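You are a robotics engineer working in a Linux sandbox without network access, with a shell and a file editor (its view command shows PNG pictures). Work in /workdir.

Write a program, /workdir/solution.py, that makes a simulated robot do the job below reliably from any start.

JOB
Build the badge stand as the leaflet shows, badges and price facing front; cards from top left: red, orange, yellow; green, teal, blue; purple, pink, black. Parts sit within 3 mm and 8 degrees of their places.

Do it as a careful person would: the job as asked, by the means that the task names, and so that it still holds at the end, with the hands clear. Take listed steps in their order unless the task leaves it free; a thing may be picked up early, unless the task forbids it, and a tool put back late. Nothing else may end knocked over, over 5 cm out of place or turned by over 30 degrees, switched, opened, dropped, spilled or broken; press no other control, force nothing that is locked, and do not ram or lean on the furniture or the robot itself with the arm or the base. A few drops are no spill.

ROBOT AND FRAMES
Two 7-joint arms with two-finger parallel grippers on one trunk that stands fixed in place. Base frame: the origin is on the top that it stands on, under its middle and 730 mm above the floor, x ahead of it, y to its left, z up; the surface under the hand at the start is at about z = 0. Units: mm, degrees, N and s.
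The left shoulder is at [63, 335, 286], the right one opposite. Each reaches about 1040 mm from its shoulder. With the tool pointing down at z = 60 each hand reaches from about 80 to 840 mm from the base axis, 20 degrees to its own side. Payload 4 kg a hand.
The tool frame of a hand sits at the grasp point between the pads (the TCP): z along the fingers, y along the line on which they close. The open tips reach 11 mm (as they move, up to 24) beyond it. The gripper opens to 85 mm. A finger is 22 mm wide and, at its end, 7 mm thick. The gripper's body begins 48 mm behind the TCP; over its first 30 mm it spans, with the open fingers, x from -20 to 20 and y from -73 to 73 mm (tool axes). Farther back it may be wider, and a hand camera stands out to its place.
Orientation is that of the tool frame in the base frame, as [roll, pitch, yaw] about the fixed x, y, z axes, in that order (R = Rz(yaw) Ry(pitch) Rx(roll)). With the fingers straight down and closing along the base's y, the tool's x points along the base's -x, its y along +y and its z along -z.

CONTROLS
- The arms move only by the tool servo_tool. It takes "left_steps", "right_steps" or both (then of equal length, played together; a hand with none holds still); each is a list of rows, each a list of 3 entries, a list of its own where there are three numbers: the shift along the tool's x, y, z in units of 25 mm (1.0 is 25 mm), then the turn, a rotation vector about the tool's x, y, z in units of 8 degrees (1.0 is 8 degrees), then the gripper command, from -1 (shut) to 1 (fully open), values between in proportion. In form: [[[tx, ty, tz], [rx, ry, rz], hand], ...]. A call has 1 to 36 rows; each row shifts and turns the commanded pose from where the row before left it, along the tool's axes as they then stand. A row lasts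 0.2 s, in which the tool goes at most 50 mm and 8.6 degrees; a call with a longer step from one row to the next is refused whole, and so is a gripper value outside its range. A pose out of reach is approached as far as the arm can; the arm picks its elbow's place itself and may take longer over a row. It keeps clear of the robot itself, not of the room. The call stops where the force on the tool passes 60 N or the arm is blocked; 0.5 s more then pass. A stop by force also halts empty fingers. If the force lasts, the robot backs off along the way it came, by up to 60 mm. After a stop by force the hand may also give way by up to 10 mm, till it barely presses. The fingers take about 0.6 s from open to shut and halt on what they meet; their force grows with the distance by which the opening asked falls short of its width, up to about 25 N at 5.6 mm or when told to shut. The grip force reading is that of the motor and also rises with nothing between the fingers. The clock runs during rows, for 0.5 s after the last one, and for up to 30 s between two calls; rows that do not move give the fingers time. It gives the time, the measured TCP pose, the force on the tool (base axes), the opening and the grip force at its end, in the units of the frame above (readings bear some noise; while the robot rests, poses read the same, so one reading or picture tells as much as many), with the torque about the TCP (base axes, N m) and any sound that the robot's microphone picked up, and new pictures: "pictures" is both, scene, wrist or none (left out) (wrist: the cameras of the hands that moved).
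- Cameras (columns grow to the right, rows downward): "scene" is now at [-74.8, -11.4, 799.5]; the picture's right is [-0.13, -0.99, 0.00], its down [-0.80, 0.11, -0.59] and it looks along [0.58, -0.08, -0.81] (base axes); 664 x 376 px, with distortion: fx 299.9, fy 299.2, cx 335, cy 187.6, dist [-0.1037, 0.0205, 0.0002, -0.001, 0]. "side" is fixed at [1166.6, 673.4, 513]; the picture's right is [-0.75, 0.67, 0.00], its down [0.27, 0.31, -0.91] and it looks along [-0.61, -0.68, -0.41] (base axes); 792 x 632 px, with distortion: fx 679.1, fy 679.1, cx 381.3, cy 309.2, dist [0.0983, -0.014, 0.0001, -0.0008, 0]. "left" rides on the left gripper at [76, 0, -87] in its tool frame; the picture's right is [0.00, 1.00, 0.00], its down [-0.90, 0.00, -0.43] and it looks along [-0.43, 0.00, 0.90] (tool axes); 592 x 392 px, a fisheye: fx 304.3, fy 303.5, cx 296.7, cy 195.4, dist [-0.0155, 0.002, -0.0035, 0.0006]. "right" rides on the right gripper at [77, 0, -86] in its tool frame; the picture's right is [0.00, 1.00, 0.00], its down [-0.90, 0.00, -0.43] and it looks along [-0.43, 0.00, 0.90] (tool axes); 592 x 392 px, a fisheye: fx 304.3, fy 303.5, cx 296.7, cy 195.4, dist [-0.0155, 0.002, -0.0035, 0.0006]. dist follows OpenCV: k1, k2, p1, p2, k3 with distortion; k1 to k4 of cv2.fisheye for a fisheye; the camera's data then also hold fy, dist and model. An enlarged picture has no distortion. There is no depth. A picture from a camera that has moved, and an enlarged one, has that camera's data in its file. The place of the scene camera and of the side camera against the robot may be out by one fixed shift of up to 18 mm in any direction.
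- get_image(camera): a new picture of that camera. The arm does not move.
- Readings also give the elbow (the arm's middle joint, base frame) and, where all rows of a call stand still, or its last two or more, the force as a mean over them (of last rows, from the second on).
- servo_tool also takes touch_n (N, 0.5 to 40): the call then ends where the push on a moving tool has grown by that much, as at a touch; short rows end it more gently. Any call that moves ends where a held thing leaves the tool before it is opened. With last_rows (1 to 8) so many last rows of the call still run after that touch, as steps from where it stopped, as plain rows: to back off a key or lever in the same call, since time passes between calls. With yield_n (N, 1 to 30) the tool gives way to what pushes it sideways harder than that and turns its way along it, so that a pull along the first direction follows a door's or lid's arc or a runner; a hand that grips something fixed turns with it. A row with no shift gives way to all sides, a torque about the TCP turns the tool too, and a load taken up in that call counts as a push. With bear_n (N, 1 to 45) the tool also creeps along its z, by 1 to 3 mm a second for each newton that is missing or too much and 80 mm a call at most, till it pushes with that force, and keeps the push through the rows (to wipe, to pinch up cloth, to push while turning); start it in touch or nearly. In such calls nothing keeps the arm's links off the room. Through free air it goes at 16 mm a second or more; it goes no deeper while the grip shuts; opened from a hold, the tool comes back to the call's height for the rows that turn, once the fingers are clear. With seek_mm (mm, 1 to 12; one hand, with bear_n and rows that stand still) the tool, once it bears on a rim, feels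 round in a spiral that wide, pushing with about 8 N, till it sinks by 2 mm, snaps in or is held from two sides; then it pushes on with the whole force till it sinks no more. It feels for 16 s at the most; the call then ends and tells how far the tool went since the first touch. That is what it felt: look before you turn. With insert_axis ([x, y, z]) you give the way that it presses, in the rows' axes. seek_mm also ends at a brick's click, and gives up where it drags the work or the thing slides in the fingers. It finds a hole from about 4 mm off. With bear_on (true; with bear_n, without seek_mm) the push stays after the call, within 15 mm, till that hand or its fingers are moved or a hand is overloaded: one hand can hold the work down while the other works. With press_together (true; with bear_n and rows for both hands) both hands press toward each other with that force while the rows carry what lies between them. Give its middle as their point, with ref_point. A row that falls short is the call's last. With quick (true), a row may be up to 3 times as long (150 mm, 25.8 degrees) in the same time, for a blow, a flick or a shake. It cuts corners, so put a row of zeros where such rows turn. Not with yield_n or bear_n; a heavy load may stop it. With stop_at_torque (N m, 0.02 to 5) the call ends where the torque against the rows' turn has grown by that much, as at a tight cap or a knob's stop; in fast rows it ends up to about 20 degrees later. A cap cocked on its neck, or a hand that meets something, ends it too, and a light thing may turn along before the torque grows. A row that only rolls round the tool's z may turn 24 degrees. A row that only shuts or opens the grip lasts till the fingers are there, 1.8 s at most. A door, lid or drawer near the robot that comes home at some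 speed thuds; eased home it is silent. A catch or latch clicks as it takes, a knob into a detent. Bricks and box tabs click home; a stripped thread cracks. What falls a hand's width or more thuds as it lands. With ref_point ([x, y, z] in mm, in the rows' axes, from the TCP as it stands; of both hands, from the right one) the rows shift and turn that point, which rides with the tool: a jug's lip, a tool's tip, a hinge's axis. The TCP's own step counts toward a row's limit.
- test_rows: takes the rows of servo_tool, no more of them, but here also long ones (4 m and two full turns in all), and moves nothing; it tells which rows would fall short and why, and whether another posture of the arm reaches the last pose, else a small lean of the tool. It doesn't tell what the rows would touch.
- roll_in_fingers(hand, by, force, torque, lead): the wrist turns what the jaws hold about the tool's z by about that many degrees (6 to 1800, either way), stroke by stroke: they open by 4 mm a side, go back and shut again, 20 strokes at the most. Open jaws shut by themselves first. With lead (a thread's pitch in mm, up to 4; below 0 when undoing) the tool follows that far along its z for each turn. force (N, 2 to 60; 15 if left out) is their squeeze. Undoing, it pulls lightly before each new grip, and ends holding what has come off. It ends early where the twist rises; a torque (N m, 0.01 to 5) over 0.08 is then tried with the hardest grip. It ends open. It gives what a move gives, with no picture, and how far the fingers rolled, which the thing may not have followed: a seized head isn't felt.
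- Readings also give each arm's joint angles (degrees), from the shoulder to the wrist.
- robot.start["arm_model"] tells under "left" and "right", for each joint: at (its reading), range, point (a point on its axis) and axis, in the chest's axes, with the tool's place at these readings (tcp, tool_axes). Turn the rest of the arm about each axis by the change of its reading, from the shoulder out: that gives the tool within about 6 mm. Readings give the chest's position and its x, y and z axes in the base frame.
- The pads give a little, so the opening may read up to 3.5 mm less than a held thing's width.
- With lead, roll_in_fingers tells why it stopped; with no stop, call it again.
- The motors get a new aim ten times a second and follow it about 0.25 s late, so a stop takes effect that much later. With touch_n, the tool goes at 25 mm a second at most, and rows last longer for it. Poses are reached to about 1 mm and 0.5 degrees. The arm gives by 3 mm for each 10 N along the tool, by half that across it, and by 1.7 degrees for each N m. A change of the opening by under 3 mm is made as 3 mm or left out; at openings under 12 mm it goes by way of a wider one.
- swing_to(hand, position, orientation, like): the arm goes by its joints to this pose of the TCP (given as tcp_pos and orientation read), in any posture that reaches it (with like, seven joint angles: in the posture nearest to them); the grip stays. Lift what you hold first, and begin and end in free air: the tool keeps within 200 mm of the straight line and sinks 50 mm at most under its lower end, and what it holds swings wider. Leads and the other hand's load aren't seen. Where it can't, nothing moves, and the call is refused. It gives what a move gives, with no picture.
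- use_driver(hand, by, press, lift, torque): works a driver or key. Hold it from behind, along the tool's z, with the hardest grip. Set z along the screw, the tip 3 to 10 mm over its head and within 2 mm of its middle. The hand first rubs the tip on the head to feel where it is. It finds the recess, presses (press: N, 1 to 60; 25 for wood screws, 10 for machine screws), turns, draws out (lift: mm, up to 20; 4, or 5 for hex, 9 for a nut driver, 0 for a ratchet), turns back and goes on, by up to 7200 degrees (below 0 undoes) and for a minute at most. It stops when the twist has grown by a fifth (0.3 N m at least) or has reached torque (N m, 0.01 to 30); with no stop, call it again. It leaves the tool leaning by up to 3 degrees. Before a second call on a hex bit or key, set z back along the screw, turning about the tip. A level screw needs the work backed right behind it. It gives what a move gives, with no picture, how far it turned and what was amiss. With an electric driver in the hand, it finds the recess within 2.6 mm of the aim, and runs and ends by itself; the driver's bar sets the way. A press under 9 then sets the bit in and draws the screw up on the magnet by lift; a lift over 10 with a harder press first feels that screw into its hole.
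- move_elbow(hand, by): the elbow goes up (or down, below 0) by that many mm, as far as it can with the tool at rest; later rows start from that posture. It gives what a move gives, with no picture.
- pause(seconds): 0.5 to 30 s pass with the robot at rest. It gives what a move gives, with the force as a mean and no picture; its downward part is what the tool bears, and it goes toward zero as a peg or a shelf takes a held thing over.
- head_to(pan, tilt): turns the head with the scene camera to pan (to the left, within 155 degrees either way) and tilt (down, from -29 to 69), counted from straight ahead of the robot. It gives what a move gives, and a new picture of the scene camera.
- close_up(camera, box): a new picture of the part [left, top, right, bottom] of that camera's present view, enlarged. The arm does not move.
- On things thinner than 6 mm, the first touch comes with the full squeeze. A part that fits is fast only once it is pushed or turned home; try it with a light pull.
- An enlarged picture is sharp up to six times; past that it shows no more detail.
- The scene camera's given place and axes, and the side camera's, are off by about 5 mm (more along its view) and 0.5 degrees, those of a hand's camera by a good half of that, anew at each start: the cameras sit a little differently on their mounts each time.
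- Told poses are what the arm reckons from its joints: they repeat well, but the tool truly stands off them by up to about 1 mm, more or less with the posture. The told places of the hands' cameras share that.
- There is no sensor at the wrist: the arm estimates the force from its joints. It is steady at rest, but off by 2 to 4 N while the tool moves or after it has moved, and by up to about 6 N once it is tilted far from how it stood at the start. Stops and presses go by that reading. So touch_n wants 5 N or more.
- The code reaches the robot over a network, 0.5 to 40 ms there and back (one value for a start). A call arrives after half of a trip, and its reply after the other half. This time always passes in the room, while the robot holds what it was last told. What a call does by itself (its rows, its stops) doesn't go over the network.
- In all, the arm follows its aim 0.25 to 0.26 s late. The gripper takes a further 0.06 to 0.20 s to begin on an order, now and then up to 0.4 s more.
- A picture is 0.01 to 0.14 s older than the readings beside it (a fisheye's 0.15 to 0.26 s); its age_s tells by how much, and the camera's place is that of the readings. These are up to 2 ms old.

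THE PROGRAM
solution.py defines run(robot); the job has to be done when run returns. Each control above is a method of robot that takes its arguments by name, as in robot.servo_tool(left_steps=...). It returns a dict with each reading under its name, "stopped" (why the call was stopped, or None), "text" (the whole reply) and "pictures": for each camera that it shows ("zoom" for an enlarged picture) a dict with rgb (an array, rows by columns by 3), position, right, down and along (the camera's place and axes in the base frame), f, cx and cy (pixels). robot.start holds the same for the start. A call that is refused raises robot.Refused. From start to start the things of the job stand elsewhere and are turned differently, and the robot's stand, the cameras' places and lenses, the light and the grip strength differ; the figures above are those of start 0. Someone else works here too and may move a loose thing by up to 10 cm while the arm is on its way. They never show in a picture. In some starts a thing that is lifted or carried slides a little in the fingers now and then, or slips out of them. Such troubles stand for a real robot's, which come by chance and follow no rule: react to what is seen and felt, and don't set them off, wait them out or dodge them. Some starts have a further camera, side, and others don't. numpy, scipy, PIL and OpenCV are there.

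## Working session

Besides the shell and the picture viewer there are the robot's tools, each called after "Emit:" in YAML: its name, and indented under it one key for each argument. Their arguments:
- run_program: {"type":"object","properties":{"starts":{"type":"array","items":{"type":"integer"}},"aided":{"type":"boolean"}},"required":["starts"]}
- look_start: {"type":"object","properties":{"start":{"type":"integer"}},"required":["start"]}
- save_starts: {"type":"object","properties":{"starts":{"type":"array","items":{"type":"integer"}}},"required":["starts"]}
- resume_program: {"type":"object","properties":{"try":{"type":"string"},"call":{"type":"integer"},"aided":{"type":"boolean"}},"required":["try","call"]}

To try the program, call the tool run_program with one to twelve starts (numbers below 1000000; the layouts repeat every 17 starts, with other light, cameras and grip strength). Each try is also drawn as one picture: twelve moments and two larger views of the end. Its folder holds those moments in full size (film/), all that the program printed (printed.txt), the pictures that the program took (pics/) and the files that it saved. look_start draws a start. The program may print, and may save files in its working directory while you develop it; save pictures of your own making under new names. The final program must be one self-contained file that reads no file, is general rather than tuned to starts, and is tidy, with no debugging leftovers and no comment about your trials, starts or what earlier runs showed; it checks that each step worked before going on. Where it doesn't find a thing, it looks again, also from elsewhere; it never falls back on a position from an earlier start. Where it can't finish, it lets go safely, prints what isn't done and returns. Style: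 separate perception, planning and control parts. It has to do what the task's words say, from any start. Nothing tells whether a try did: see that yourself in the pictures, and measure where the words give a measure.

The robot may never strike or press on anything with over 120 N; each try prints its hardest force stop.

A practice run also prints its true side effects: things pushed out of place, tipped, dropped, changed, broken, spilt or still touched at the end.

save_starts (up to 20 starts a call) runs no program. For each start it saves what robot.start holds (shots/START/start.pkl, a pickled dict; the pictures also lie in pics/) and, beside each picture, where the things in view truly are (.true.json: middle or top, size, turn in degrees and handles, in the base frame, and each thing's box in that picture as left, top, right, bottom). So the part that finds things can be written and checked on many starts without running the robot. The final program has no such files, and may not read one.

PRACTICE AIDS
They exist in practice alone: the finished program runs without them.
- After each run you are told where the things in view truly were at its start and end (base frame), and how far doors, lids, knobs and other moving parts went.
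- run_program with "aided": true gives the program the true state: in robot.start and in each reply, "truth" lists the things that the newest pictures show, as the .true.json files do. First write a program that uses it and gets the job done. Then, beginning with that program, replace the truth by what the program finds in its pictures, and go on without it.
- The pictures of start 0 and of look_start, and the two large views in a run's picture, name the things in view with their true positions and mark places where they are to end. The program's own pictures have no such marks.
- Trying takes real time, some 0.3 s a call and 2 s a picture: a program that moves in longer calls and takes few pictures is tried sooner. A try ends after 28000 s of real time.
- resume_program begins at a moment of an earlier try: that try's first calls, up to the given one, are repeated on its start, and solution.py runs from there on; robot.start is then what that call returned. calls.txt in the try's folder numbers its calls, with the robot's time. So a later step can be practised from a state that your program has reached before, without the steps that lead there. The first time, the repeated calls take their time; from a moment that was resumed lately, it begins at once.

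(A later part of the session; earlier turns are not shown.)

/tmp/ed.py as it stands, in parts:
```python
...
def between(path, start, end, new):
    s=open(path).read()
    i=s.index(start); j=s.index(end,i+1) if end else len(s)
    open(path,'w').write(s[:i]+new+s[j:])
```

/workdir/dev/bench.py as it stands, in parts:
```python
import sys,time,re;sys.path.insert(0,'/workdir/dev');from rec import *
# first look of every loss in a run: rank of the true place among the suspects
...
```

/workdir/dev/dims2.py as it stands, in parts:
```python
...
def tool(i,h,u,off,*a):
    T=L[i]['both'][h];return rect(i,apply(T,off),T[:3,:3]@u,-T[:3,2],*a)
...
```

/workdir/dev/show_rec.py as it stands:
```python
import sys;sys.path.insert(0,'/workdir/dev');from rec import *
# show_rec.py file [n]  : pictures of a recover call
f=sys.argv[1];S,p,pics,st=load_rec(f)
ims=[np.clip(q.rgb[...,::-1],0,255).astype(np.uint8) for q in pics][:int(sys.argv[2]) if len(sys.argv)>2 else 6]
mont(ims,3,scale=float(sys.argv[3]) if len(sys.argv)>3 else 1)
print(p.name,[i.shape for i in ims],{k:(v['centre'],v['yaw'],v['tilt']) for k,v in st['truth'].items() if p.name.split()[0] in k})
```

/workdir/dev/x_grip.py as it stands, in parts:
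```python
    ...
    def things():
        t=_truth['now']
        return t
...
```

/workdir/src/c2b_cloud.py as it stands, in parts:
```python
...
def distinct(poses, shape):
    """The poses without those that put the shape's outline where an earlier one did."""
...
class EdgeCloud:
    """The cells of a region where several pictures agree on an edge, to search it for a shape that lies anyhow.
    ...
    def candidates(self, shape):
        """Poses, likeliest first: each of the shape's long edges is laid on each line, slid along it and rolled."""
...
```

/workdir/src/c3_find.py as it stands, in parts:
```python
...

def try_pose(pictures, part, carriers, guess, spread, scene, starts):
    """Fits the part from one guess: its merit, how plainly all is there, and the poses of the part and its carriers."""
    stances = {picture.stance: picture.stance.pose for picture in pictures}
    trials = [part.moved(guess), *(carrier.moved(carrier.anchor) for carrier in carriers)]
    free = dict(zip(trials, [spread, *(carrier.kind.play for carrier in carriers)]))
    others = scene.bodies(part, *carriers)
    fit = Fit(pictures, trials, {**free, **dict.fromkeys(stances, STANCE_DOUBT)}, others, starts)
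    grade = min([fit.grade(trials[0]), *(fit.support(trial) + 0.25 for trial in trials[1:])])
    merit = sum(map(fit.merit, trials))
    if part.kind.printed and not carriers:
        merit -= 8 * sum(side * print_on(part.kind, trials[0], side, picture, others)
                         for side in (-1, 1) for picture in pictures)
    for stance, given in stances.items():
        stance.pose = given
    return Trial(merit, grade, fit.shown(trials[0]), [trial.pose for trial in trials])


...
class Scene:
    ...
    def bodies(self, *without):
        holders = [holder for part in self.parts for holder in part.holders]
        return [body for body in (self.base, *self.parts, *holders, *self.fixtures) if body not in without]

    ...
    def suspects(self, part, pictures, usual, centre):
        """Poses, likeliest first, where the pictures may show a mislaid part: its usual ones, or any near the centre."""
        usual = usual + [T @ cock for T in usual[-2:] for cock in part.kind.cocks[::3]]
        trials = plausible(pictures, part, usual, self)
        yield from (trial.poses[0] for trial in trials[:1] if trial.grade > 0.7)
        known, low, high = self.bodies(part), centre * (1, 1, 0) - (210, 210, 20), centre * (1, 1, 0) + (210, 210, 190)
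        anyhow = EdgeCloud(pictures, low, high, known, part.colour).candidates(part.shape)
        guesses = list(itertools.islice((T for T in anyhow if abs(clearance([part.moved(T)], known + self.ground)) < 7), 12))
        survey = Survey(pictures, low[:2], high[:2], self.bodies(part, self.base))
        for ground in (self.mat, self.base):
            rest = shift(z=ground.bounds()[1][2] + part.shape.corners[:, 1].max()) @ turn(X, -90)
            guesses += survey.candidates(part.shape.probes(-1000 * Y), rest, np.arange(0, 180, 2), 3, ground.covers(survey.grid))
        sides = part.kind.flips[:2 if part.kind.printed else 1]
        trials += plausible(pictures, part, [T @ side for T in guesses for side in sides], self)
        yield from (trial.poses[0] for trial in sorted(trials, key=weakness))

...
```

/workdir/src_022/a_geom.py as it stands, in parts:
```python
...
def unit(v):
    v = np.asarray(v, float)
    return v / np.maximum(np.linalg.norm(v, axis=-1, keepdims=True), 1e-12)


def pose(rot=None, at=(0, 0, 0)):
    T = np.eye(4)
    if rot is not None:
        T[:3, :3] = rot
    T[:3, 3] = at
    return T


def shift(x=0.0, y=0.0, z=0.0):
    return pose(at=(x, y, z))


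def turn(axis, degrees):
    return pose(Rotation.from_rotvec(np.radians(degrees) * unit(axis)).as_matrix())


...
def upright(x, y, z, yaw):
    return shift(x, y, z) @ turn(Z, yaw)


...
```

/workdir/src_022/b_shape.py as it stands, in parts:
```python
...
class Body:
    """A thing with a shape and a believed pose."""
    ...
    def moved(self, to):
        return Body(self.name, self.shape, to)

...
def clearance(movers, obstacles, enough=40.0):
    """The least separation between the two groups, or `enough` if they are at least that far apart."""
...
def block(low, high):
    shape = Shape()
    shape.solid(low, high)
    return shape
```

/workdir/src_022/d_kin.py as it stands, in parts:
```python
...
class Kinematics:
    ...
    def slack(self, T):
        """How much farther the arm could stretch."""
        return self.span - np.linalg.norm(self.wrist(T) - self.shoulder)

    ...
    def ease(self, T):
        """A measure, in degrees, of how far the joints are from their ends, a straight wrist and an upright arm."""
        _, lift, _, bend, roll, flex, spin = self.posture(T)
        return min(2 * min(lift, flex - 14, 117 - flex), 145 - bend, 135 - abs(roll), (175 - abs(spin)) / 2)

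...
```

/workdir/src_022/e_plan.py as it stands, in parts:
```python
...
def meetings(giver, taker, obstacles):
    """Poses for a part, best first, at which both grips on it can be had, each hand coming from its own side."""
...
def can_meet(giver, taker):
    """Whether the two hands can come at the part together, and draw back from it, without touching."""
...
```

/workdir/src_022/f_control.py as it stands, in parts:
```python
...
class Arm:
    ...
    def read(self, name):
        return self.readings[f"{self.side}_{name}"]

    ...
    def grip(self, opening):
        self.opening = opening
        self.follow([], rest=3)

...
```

View /tmp/m.png

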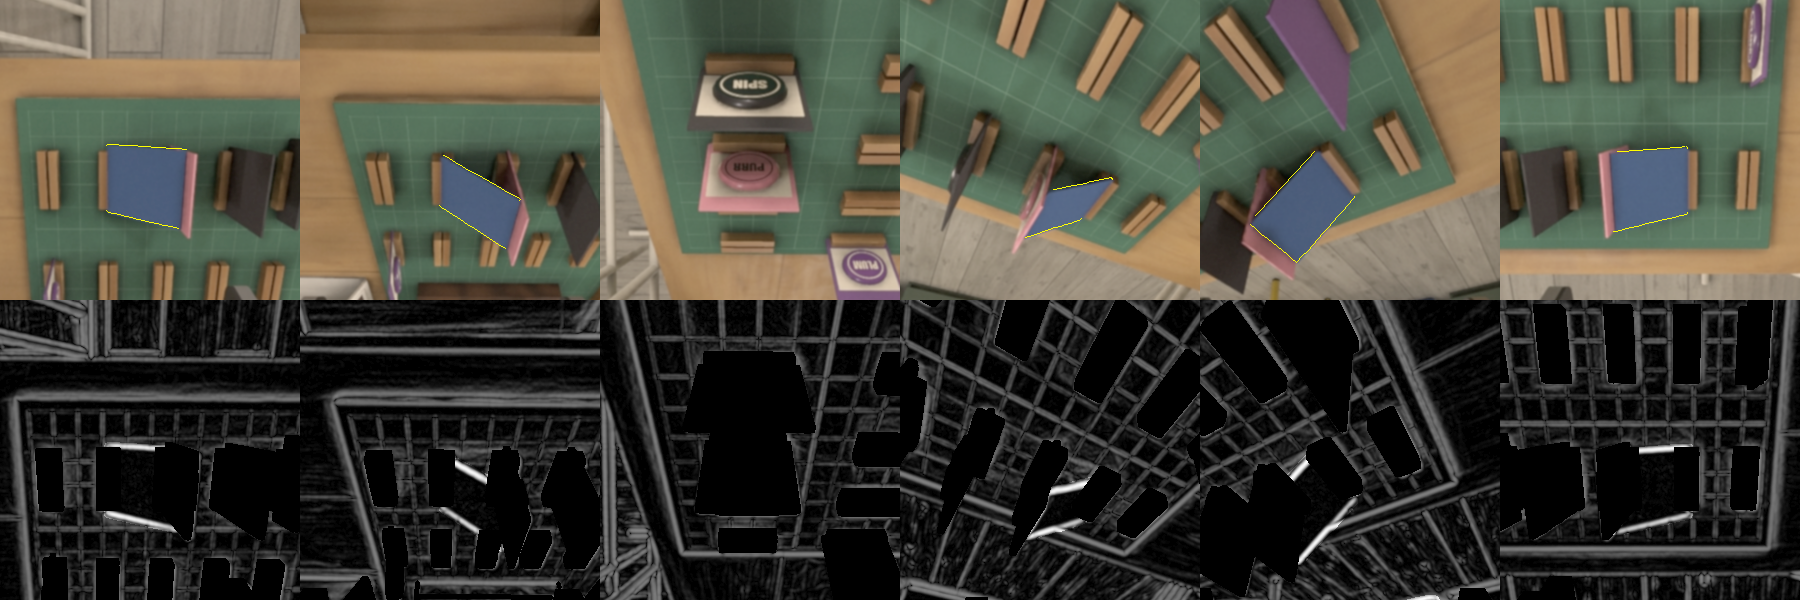

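```bash
cd /workdir; grep -n "^def clearance" -A14 src/b_shape.py; cat > /tmp/ed1.py <<'E'
import sys;sys.path.insert(0,'/workdir/dev');from ed import *
sub('src/c3_find.py','''        anyhow = EdgeCloud(pictures, low, high, known, part.colour).candidates(part.shape)
        guesses = list(itertools.islice((T for T in anyhow if abs(clearance([part.moved(T)], known + self.ground)) < 7), 12))
''','''        anyhow = list(itertools.islice(EdgeCloud(pictures, low, high, known, part.colour).candidates(part.shape), 80))
        anyhow = distinct([*(unjammed(part, T, known) for T in anyhow[:3]), *anyhow], part.shape)
        guesses = [T for T in anyhow if abs(clearance([part.moved(T)], known + self.ground)) < 7][:13]
''')
sub('src/c3_find.py','''def try_pose(''','''def unjammed(part, at, others):
    """The pose, slid along the part's length or height to where it sinks least into other things."""
    slides = [at @ shift(*by * axis) for by in sorted(range(-15, 16, 3), key=abs) for axis in (X, Z)]
    return max(slides, key=lambda T: clearance([part.moved(T)], others, -1.5))


def try_pose(''')
E
python3 /tmp/ed1.py; dev/build.sh; python3 dev/bench.py 022_start59 card; python3 - <<'E'
import glob,re
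for f in sorted(glob.glob('/workdir/runs/0[12]*/trace.txt')):
    L=open(f).read().splitlines();pick=None
    for i,l in enumerate(L):
        if ' pick ' in l: pick=l.split(']',1)[1].split('tool')[0]
        if 'slipped out' in l and 'slipped out' not in L[i-1]:
            look=next((x for x in L[i:i+6] if 'LOOKING' in x),'');found=next((x for x in L[i:i+60] if 'FOUND' in x or 'not to be' in x),'')
            g=lambda s:re.sub(r'\.\d*','',re.sub(r'\s+',' ',s))
            print(f.split('/')[-2],g(pick),'|',g(look.split('for')[-1].split('lost')[0]),'|',g(found.split('FOUND')[-1].split(' x ')[0][-26:]))
E
```

```text
162:def clearance(movers, obstacles, enough=40.0):
163-    """The least separation between the two groups, or `enough` if they are at least that far apart."""
164-    least = enough
165-    for a in movers:
166-        low, high = a.bounds()
167-        for b in obstacles:
168-            other_low, other_high = b.bounds()
169-            if max((low - other_high).max(), (other_low - high).max()) < least:
170-                least = min(least, separation(a, b))
171-    return least
172-
173-
174-def block(low, high):
175-    shape = Shape()
176-    shape.solid(low, high)
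022_start59/rec482.pkl blue card 30s [[537, 321, 40]] | *[536,321,42] [559,78,124]
013_start0  pick right [ 574 -211 8]  |  drilled rail [ 561 -164 9 ]  | ail [812 332 16]
013_start12  pick right [ 575 -211 8]  |  drilled rail [ 569 -197 9 ]  |  [ 575 -213 20]
013_start12  TROUBLE in pick Mislaid the blue card slipped out of the fingers |  blue card [509 319 9 ]  | ard [512 321 43]
013_start14  pick right [675 -45 9]  |  cheek [627 -2 9 ]  | he cheek is not to be seen
013_start16  pick left [559 220 9]  |  red card [537 79 9 ]  | red card is not to be seen
013_start4  pick left [724 -45 9]  |  cheek [699 -17 9 ]  | he cheek is not to be seen
013_start8  pick left [559 220 9]  |  red card [559 218 9 ]  | ard [561 220 44]
013_start8  pick left [609 220 9]  |  green card [610 219 9 ]  | ard [611 220 44]
014_start19  pick right [724 -43 9]  |  cheek [682 -67 9 ]  | he cheek is not to be seen
014_start21  TROUBLE in pick Mislaid the plain rail slipped out of the fingers |  plain rail [ 574 -156 9 ]  |  [ 574 -154 20]
014_start23  pick right [ 575 -266 9]  |  plain rail [ 582 -196 9 ]  |  [ 570 -263 20]
015_start27  pick left [724 125 9]  |  cheek [587 30 9 ]  | he cheek is not to be seen
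015_start29  pick right [ 575 -267 9]  |  plain rail [ 576 -267 9 ]  |  [ 574 -270 20]
015_start29  pick left [459 219 8]  |  purple card [606 -47 9 ]  | ard [610 -47 88 ]
015_start33  pick left [509 318 9]  |  blue card [511 319 9 ]  | ard [512 319 44]
016_start40  pick left [724 125 9]  |  cheek [689 106 9 ]  | he cheek is not to be seen
016_start42  pick right [ 574 -213 8]  |  drilled rail [ 575 -213 9 ]  |  [ 575 -217 21]
016_start42  TROUBLE in pick Mislaid the yellow card slipped out of the fingers |  yellow card [460 318 9 ]  | ard [459 319 44]
016_start42  TROUBLE in pick Mislaid the teal card slipped out of the fingers |  teal card [509 218 9 ]  | ard [511 218 44]
016_start42  pick left [509 318 9]  |  blue card [529 225 9 ]  | lue card is not to be seen
017_start51  pick right [ 575 -156 9]  |  plain rail [ 575 -156 46]  |  [ 574 -156 19]
017_start52  TROUBLE in pick Mislaid the yellow card slipped out of the fingers |  yellow card [460 318 22]  | ard [461 319 44]
018_start51  pick right [ 523 -274 10]  |  price slate [584 -60 275]  | ate [703 103 21]
022_start56  TROUBLE in pick Mislaid the black card slipped out of the fingers |  black card [624 258 28]  | ard [640 287 30]
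022_start56  pick left [658 318 8 ]  |  price slate [651 184 81]  | ate [653 185 33 ]
022_start60  pick left [560 219 9]  |  red card [560 219 44]  | ard [562 220 43]
022_start60  pick left [660 219 9]  |  orange card [660 219 86]  | ard [662 218 43]
022_start60  pick left [559 317 9]  |  pink card [560 316 44]  | ard [586 317 41]
022_start61  pick left [555 70 117]  |  teal card [511 53 281]  | ard [523 11 29]
022_start61  pick right [ 575 -322 10]  |  header [ 574 -323 195]  |  [ 579 -326 30]
```

```bash
cd /workdir; for s in 59 60 61; do grep -n "FOUND\|LOOKING" runs/022_start$s/trace.txt | cut -c1-190 | grep "dowel\|purple\|teal"; ls runs/022_start$s | grep "way" | tr '\n' ' '; echo; done
```

```text
398:[673 t=1634]  LOOKING for dowel [560.44  -8.01 216.41] lost673
418:[754 t=1892]  FOUND dowel [ 402.21 -230.42    4.2 ] x [-0. -0. -1.] z [-0.02 -1.    0.  ] TRUE header sign [575.0, -322.0, 30.0] yaw 180.0 tilt 0 z [9.0, 51.0]
way190.pkl way273.pkl way493.pkl way518.pkl way568.pkl way754.pkl way89.pkl 
348:[574 t=1317]  LOOKING for purple card [589.02  -7.78 215.94] lost574
368:[638 t=1543]  FOUND purple card [330.71 113.45  47.01] x [ 0.05  1.   -0.  ] z [ 0.53 -0.03 -0.85] TRUE yellow badge card [519.0, 76.0, 148.0] yaw 90.0 tilt 6 z [113.0, 183.0]
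way135.pkl way262.pkl way322.pkl way384.pkl way400.pkl way435.pkl way449.pkl way602.pkl way638.pkl way693.pkl way726.pkl way744.pkl way869.pkl way949.pkl 
227:[345 t=667]  LOOKING for teal card [539.84  96.37 205.16] lost345
236:[378 t=788]  FOUND teal card [578.11  60.31  92.8 ] x [ 0.2   0.95 -0.23] z [ 0.64 -0.3  -0.71] TRUE teal badge card [577.0, 61.0, 91.0] yaw 78.0 tilt 135 z [58.0, 125.0]
257:[403 t=859]  LOOKING for teal card [511.01  53.22 281.69] lost403
262:[434 t=964]  FOUND teal card [523.47  11.32  29.44] x [ 1.   -0.04 -0.  ] z [ 0.04  1.   -0.  ] TRUE teal badge card [524.0, 12.0, 32.0] yaw -2.0 tilt 90 z [29.0, 35.0]
way141.pkl way378.pkl way434.pkl way482.pkl way679.pkl way753.pkl 
```

```bash
cd /workdir; ls runs/022_start59 runs/022_start60 | grep "rec" | tr '\n' ' '; python3 dev/show_rec.py $(ls runs/022_start59/rec6[89]*.pkl | head -1) 6 0.7; cp /tmp/m.png /tmp/m1.png;  python3 dev/show_rec.py $(ls runs/022_start60/rec5[89]*.pkl | head -1) 6 0.7; python3 -c "
import cv2,numpy as np
cv2.imwrite('/tmp/m.png',np.vstack([cv2.imread('/tmp/m1.png'),cv2.imread('/tmp/m.png')]))"; sed -n 398,418p runs/022_start59/trace.txt | grep plausible | cut -c1-260;  sed -n 348,368p runs/022_start60/trace.txt | grep plausible | cut -c1-260
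```

```text
rec177.pkl rec260.pkl rec482.pkl rec509.pkl rec533.pkl rec553.pkl rec583.pkl rec596.pkl rec691.pkl rec705.pkl rec722.pkl rec739.pkl rec74.pkl rec121.pkl rec250.pkl rec310.pkl rec370.pkl rec423.pkl rec589.pkl rec622.pkl rec681.pkl rec715.pkl rec858.pkl rec934.pkl dowel [(592, 592, 3), (592, 592, 3), (592, 592, 3), (592, 592, 3), (592, 592, 3), (592, 592, 3)] {'dowel post': ([554.0, -72.0, 100.0], -178.0, 90)}
purple card [(592, 592, 3), (592, 592, 3), (592, 592, 3), (592, 592, 3), (592, 592, 3), (592, 592, 3)] {'purple badge card': ([581.0, -30.0, 64.0], 90.0, 12)}
[691 t=1682]    plausible 7 -21/0.29 -7/0.22 -57/0.18 -8/0.21 -57/0.16 -58/0.18 -8/0.22 -10/0.19
[691 t=1682]    plausible 7 -15/0.32 21/0.28 30/0.31 12/0.43 11/0.39 37/0.36 25/0.35 -17/0.33 -26/0.31 3/0.00 -20/0.33 15/0.43
[705 t=1722]    plausible 7 0/0.00 -59/0.17 0/0.00 -59/0.17 0/0.00 0/0.00 -62/0.16 -63/0.13
[705 t=1722]    plausible 7 -17/0.26 -13/0.36 -7/0.36 -25/0.24 -2/0.30 -22/0.26 -3/0.28 -2/0.30 -18/0.33 -9/0.34 -16/0.33 -1/0.32
[722 t=1773]    plausible 7 0/0.00 -4/0.18 -2/0.00 -4/0.17 -2/0.00 -2/0.00 -5/0.10 -5/0.21
[722 t=1773]    plausible 7 -28/0.31 -13/0.35 10/0.45 -23/0.32 -0/0.29 -4/0.38 -28/0.30 -23/0.32 0/0.38 -17/0.33 -34/0.29 -35/0.28
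[739 t=1837]    plausible 7 0/0.00 0/0.00 -4/0.26 0/0.00 -6/0.21 -4/0.25 0/0.00 0/0.00
[739 t=1837]    plausible 7 (24, 0.64, [403.0, -230.0, 7.0]) (13, 0.62, [651.0, -58.0, 28.0]) (14, 0.52, [761.0, -173.0, 18.0]) 18/0.32 17/0.32 28/0.30 1/0.24 24/0.64 44/0.33 8/0.41 2/0.43 11/0.42 11/0.42 -55/0.20 -46/0.26
[754 t=1892]    plausible 4 (15, 0.7, [402.0, -230.0, 4.0]) 15/0.70
[589 t=1349]    plausible 7 -5/0.26 2/0.00 6/0.39 0/0.42 8/0.40 -2/0.35 -0/0.40 -0/0.39
[589 t=1349]    plausible 7 (28, 0.79, [632.0, -75.0, 27.0]) 30/0.63 17/0.58 42/0.67 21/0.60 23/0.38 -25/0.45 37/0.50 22/0.53 15/0.56 34/0.58 40/0.62 43/0.52
[602 t=1415]    plausible 5 0/0.00 0/0.00 0/0.00 0/0.00
[622 t=1466]    plausible 7 0/0.00 -48/0.27 -0/0.00 -49/0.27 -1/0.00 -0/0.00 -55/0.25 -52/0.25
[622 t=1466]    plausible 7 (31, 0.74, [331.0, 113.0, 47.0]) (16, 0.58, [331.0, 115.0, 47.0]) -48/0.40 111/0.68 -32/0.44 115/0.70 -21/0.47 78/0.61 -108/0.30 62/0.42 -84/0.34 71/0.45 -73/0.36 83/0.50
[638 t=1543]    plausible 4 (22, 0.73, [331.0, 113.0, 47.0]) (23, 0.74, [331.0, 113.0, 48.0]) 23/0.74 15/0.52 22/0.73 21/0.63
```

View /tmp/m.png

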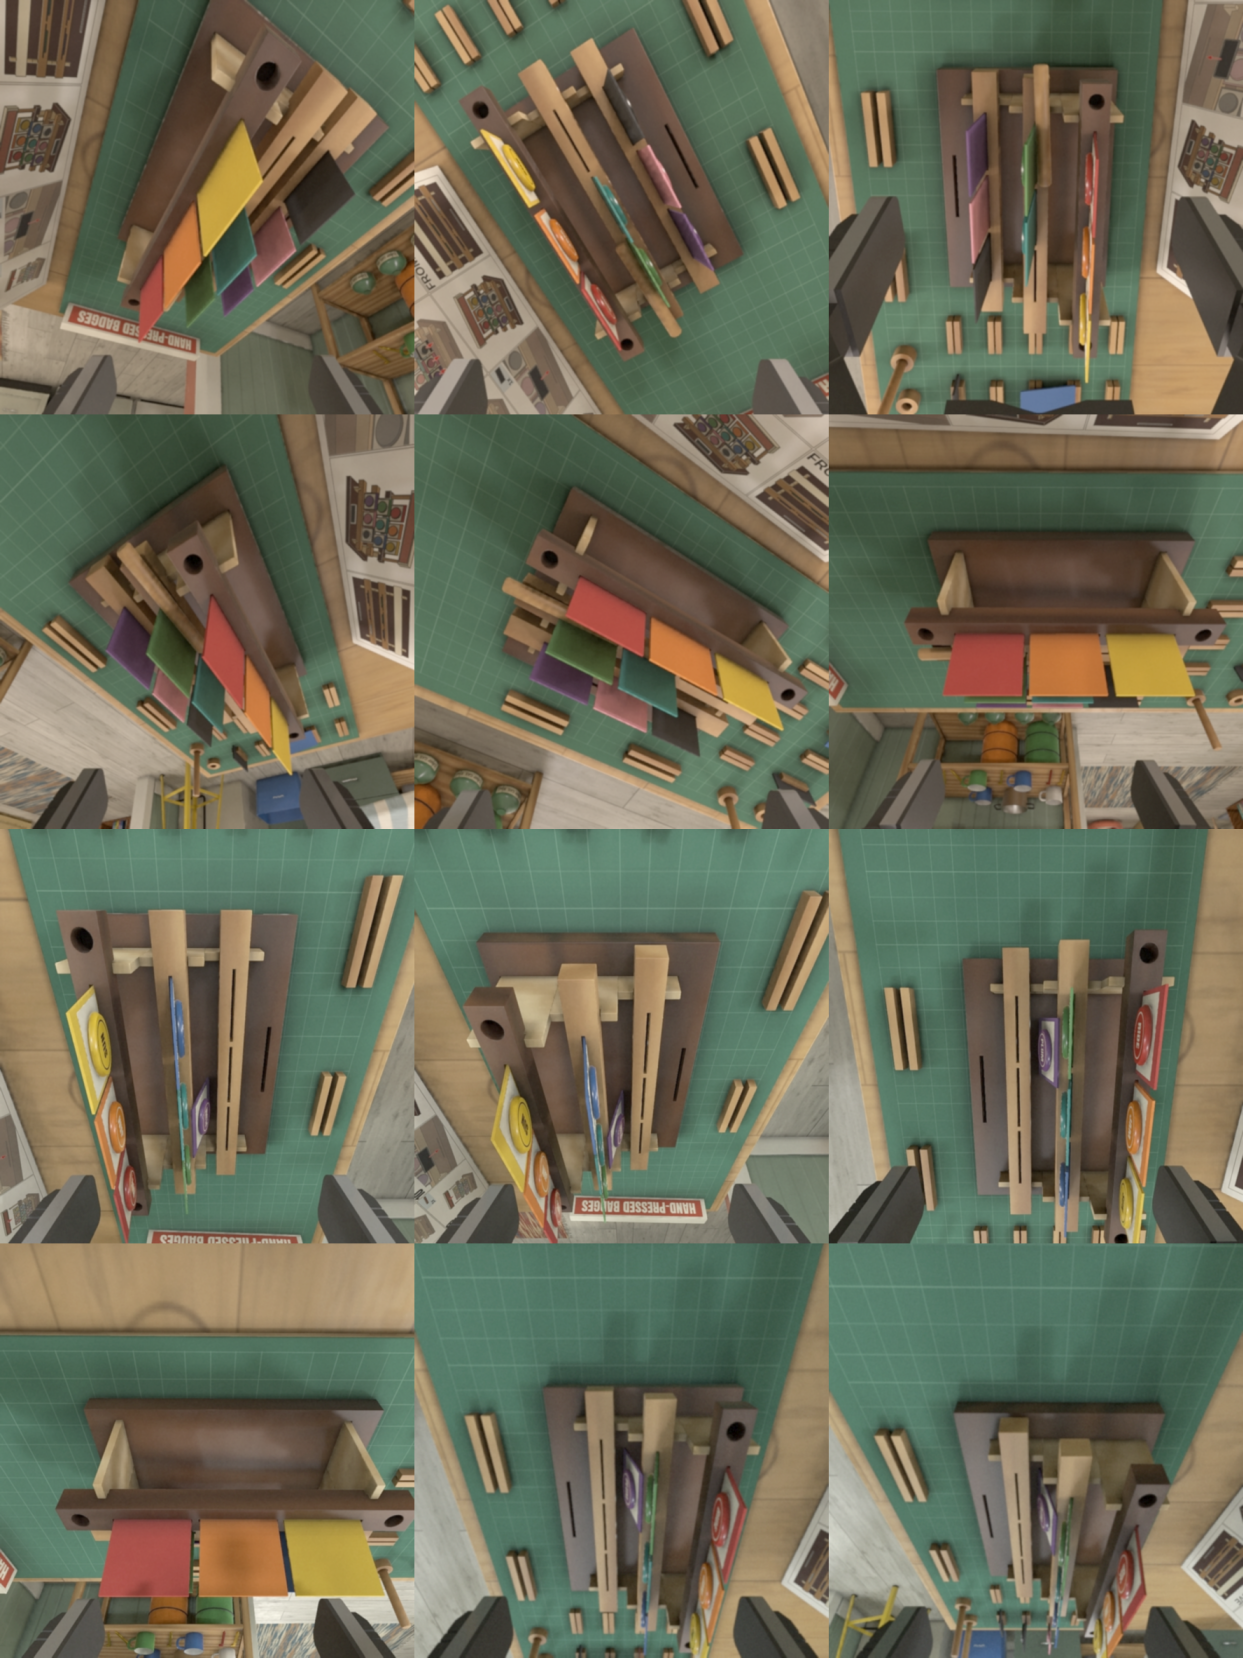

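```bash
cd /workdir; grep -h -B1 "wayup True" runs/022_*/trace.txt | grep plausible | sed -E 's/.*plausible ([0-9]) \(([-0-9]+), ([0-9.]+).*/\2 \3 \1/' | sort -n | head -14 | tr '\n' ';'; echo; cp solution.py /tmp/sol_bench.py; (python3 dev/bench.py 022 card,slate > /tmp/b1.txt 2>&1 &) ; (python3 dev/bench.py 017 card,slate > /tmp/b2.txt 2>&1 &); sleep 570; wc -l /tmp/b1.txt /tmp/b2.txt
```

```text
15 0.7 4;22 0.73 4;28 0.82 2;37 0.91 2;38 0.98 5;44 0.77 2;46 0.79 2;47 0.75 2;47 0.82 2;56 0.75 2;56 0.77 2;56 0.83 2;57 0.8 2;59 0.86 2;
  10 /tmp/b1.txt
  11 /tmp/b2.txt
  21 total
```

```bash
cd /workdir; cat > /tmp/ed1.py <<'E'
import sys;sys.path.insert(0,'/workdir/dev');from ed import *
between('src/e_plan.py','def meetings(','def can_meet(','''def meetings(giver, taker, obstacles):
    """Poses for a part at which both grips on it can be had, each hand coming from its own side.

    The best are low over open ground, where a fall would do no harm.
    """
    a, b = giver.tool[:3, 2], taker.tool[:3, 2]
    down, across = unit(a + b), unit(b - a) * giver.arm.sign
    centred = pose(np.array([np.cross(down, across), across, -down])) @ shift(*(giver.tool + taker.tool)[:3, 3] / -2)
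    options, shaft = [], Body("shaft", block((-20, -20, 0), (20, 20, 300)), None)
    for x, y, z in itertools.product((440, 520, 600), (0, 90, -90, 210, -210), (160, 230, 300, 370)):
        here, below = [], max(0, clearance([shaft.moved(shift(x, y))], obstacles, 60)) / 4 - z / 40
        for yaw, pitch, roll in itertools.product((0, 30, -30), (0, 20, -20), (0, 15, -15)):
            at = upright(x, y, z, yaw) @ turn(Y, pitch) @ turn(X, roll) @ centred
            poses = [(grip.arm.kin, grip.at(at) @ shift(z=-by)) for grip in (giver, taker) for by in (0, 100)]
            if all(kin.slack(T) > 25 for kin, T in poses) and (ease := min(kin.ease(T) for kin, T in poses)) > 12:
                here.append((min(30, ease) + below - (abs(yaw) + abs(roll)) / 15, at))
        options += sorted(here, key=lambda option: -option[0])[:3]
    for _, at in sorted(options, key=lambda option: -option[0]):
        arms = [grip.arm.bodies(grip.at(at), grip.opening) for grip in (giver, taker)]
        if clearance([*arms[0], *arms[1], giver.part.moved(at)], obstacles) > 35 and \\
                min(clearance(arms[0][1:], arms[1]), clearance(arms[0], arms[1][1:])) > 30:
            yield at


''')
E
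python3 /tmp/ed1.py; sleep 500; cat /tmp/b1.txt /tmp/b2.txt | cut -c1-140
```

```text
022_start56/rec472.pkl green card 67s [[643, 221, 22]] | *[642,220,25]
022_start56/rec612.pkl pink card 64s [] | [617,222,27] [610,229,28]
022_start56/rec689.pkl pink card 39s [] | [325,-240,28]
022_start56/rec805.pkl black card 55s [] | [641,288,31] [630,104,27]
022_start56/rec841.pkl black card 64s [] | [640,287,30]
022_start56/rec1351.pkl yellow card 58s [[513, 76, 148]] | *[510,76,149] [510,69,158]
022_start56/rec1381.pkl pink card 65s [] | [602,14,88] [603,14,91] [601,14,100]
022_start56/rec1412.pkl black card 62s [] | [602,76,88] [601,75,91] [601,51,84]
022_start56/rec1489.pkl black card 61s [] | [608,75,87] [608,66,93] [607,82,96]
022_start56/rec1588.pkl price slate 28s [[654, 187, 34]] | *[653,186,33]
022_start56/rec1651.pkl price slate 30s [[461, -204, 25]] | *[462,-203,22] *[460,-204,24] *[461,-204,28]
022_start56/rec1694.pkl price slate 29s [[677, 23, 11]] | *[677,23,10] *[676,22,13] *[677,20,14]
022_start56/rec1754.pkl price slate 26s [[461, -240, 11]] | *[460,-240,11] [460,-220,10] [338,-121,43]
022_start57/rec427.pkl yellow card 52s [[474, 320, 22]] | *[474,321,26]
022_start57/rec513.pkl green card 63s [[645, 220, 22]] | *[644,220,25]
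022_start57/rec634.pkl purple card 59s [[611, -47, 88]] | *[607,-46,88] [514,-81,29]
022_start57/rec806.pkl price slate 27s [[678, 322, 17]] | *[677,322,17] *[676,323,12]
022_start57/rec853.pkl price slate 24s [[491, -241, 11]] | *[490,-240,11] [343,-132,32] [319,-211,45]
022_start58/rec461.pkl blue card 64s [[561, 260, 18]] | *[561,261,20] [561,260,11] [568,268,18]
022_start58/rec587.pkl black card 59s [] | [641,321,33] [608,75,88]
022_start59/rec482.pkl blue card 35s [[537, 321, 40]] | *[536,321,42] [559,78,124]
022_start60/rec250.pkl red card 60s [[564, 221, 44]] | *[562,221,45]
017_start48/rec350.pkl purple card 64s [[442, 225, 22]] | *[441,225,25] [448,218,25]
017_start48/rec457.pkl black card 50s [] | [620,73,28] [579,-75,28]
017_start48/rec614.pkl price slate 26s [[604, 186, 34]] | *[603,186,33] *[602,186,33]
017_start48/rec663.pkl price slate 26s [[452, -240, 25]] | *[451,-240,23] *[451,-241,22] [590,-75,29]
017_start49/rec256.pkl red card 63s [[647, -11, 76]] | *[648,-10,78] [669,16,29] [558,-74,28]
017_start49/rec419.pkl blue card 63s [[602, 264, 18]] | *[601,265,21]
017_start49/rec466.pkl blue card 65s [[533, -222, 12]] | *[533,-221,15]
017_start50/rec272.pkl red card 46s [[600, -15, 76]] | *[603,-15,78] *[600,-15,80]
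017_start50/rec416.pkl teal card 46s [[644, 23, 43]] | *[647,23,45]
017_start50/rec536.pkl pink card 60s [] | [562,318,44] [563,318,56]
017_start50/rec858.pkl price slate 27s [[675, 90, 11]] | *[676,90,11] [658,70,11] [606,66,97]
017_start51/rec313.pkl red card 56s [[606, -46, 67]] | *[606,-46,70] [612,-38,70]
017_start51/rec542.pkl black card 41s [] | [679,89,22]
017_start51/rec701.pkl price slate 26s [[629, 31, 31]] | *[629,30,31]
017_start52/rec334.pkl yellow card 45s [[463, 320, 44]] | *[461,319,44] [461,319,56]
017_start52/rec489.pkl black card 63s [] |
017_start52/rec647.pkl price slate 26s [[660, 319, 25]] | *[660,318,24] [620,124,31] [577,124,32]
017_start53/rec644.pkl price slate 19s [[645, 15, 36]] | *[644,15,36] [644,15,43] [646,31,28]
017_start54/rec391.pkl orange card 57s [[697, 219, 20]] | *[697,219,23]
017_start54/rec488.pkl green card 66s [[645, 220, 22]] | *[646,220,25]
017_start54/rec777.pkl price slate 22s [[645, 21, 41]] | *[646,21,41] [646,19,35] [643,103,13]
017_start54/rec803.pkl price slate 27s [[645, 20, 41]] | *[645,20,40] [646,16,34] [643,103,12]
017_start54/rec829.pkl price slate 27s [[645, 17, 40]] | *[646,17,40] [643,104,12]
017_start55/rec376.pkl teal card 58s [[565, 10, 122]] | *[562,11,123] [564,2,129]
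```

```bash
cd /workdir; ls; ls src dev | head -120; wc -l src/*.py; cat /tmp/b1.txt | tail -40; ps aux | grep python | head
```

```text
dev
pics
runs
shots
solution.py
src
src_014
src_015
src_017
src_022
src_v1
start0
trace.txt
dev:
bench.py
build.sh
dims.py
dims2.py
drops.py
e1.py
e2.py
e3.py
e4.py
ed.py
lib0.py
lib1.py
mont.py
rec.py
refit.py
resume.py
show_rec.py
snap.py
stat.py
t_cloud.py
t_find.py
t_find2.py
t_find3.py
t_grip2.py
t_hold.py
t_leaf.py
t_plan.py
t_rec.py
t_resc.py
t_x.py
tr.sh
trace.py
viz.py
x_cheek.py
x_edge.py
x_grip.py

src:
a_geom.py
b2_parts.py
b_shape.py
c2_search.py
c2b_cloud.py
c3_find.py
c_fit.py
d_kin.py
e_plan.py
f_control.py
g_job.py
   115 src/a_geom.py
   241 src/b2_parts.py
   179 src/b_shape.py
    98 src/c2_search.py
   125 src/c2b_cloud.py
   272 src/c3_find.py
   229 src/c_fit.py
    99 src/d_kin.py
   528 src/e_plan.py
   166 src/f_control.py
   450 src/g_job.py
  2502 total
022_start56/rec472.pkl green card 67s [[643, 221, 22]] | *[642,220,25]
022_start56/rec612.pkl pink card 64s [] | [617,222,27] [610,229,28]
022_start56/rec689.pkl pink card 39s [] | [325,-240,28]
022_start56/rec805.pkl black card 55s [] | [641,288,31] [630,104,27]
022_start56/rec841.pkl black card 64s [] | [640,287,30]
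022_start56/rec1351.pkl yellow card 58s [[513, 76, 148]] | *[510,76,149] [510,69,158]
022_start56/rec1381.pkl pink card 65s [] | [602,14,88] [603,14,91] [601,14,100]
022_start56/rec1412.pkl black card 62s [] | [602,76,88] [601,75,91] [601,51,84]
022_start56/rec1489.pkl black card 61s [] | [608,75,87] [608,66,93] [607,82,96]
022_start56/rec1588.pkl price slate 28s [[654, 187, 34]] | *[653,186,33]
022_start56/rec1651.pkl price slate 30s [[461, -204, 25]] | *[462,-203,22] *[460,-204,24] *[461,-204,28]
022_start56/rec1694.pkl price slate 29s [[677, 23, 11]] | *[677,23,10] *[676,22,13] *[677,20,14]
022_start56/rec1754.pkl price slate 26s [[461, -240, 11]] | *[460,-240,11] [460,-220,10] [338,-121,43]
022_start57/rec427.pkl yellow card 52s [[474, 320, 22]] | *[474,321,26]
022_start57/rec513.pkl green card 63s [[645, 220, 22]] | *[644,220,25]
022_start57/rec634.pkl purple card 59s [[611, -47, 88]] | *[607,-46,88] [514,-81,29]
022_start57/rec806.pkl price slate 27s [[678, 322, 17]] | *[677,322,17] *[676,323,12]
022_start57/rec853.pkl price slate 24s [[491, -241, 11]] | *[490,-240,11] [343,-132,32] [319,-211,45]
022_start58/rec461.pkl blue card 64s [[561, 260, 18]] | *[561,261,20] [561,260,11] [568,268,18]
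022_start58/rec587.pkl black card 59s [] | [641,321,33] [608,75,88]
022_start59/rec482.pkl blue card 35s [[537, 321, 40]] | *[536,321,42] [559,78,124]
022_start60/rec250.pkl red card 60s [[564, 221, 44]] | *[562,221,45]
022_start60/rec310.pkl orange card 58s [[664, 219, 44]] | *[662,219,45]
022_start60/rec370.pkl yellow card 59s [[500, 224, 40]] | *[497,223,42] [518,77,148] [519,75,151]
022_start60/rec423.pkl yellow card 57s [[488, -249, 12]] | *[489,-249,17]
022_start60/rec589.pkl purple card 58s [[581, -30, 64]] | *[579,-30,63] [632,-75,27]
022_start60/rec681.pkl pink card 58s [] | [561,317,44] [561,318,49] [562,324,52]
022_start60/rec715.pkl pink card 58s [] | [586,318,42]
022_start60/rec934.pkl price slate 28s [[645, 14, 36]] | *[645,14,36] [598,-37,33] [624,-94,28]
022_start61/rec364.pkl teal card 49s [[577, 61, 91]] | *[578,60,94] [576,62,97]
022_start61/rec422.pkl teal card 34s [[524, 12, 32]] | *[524,11,30]
022_start61/rec466.pkl orange card 43s [[512, 15, 148]] | *[509,14,148] [618,14,30] [515,110,67]
022_start61/rec741.pkl price slate 19s [[660, 318, 25]] | *[659,317,23] [660,316,32] *[660,317,30]
agent    10260  0.0  0.0   4320  2644 ?        S    20:20   0:00 grep python
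```

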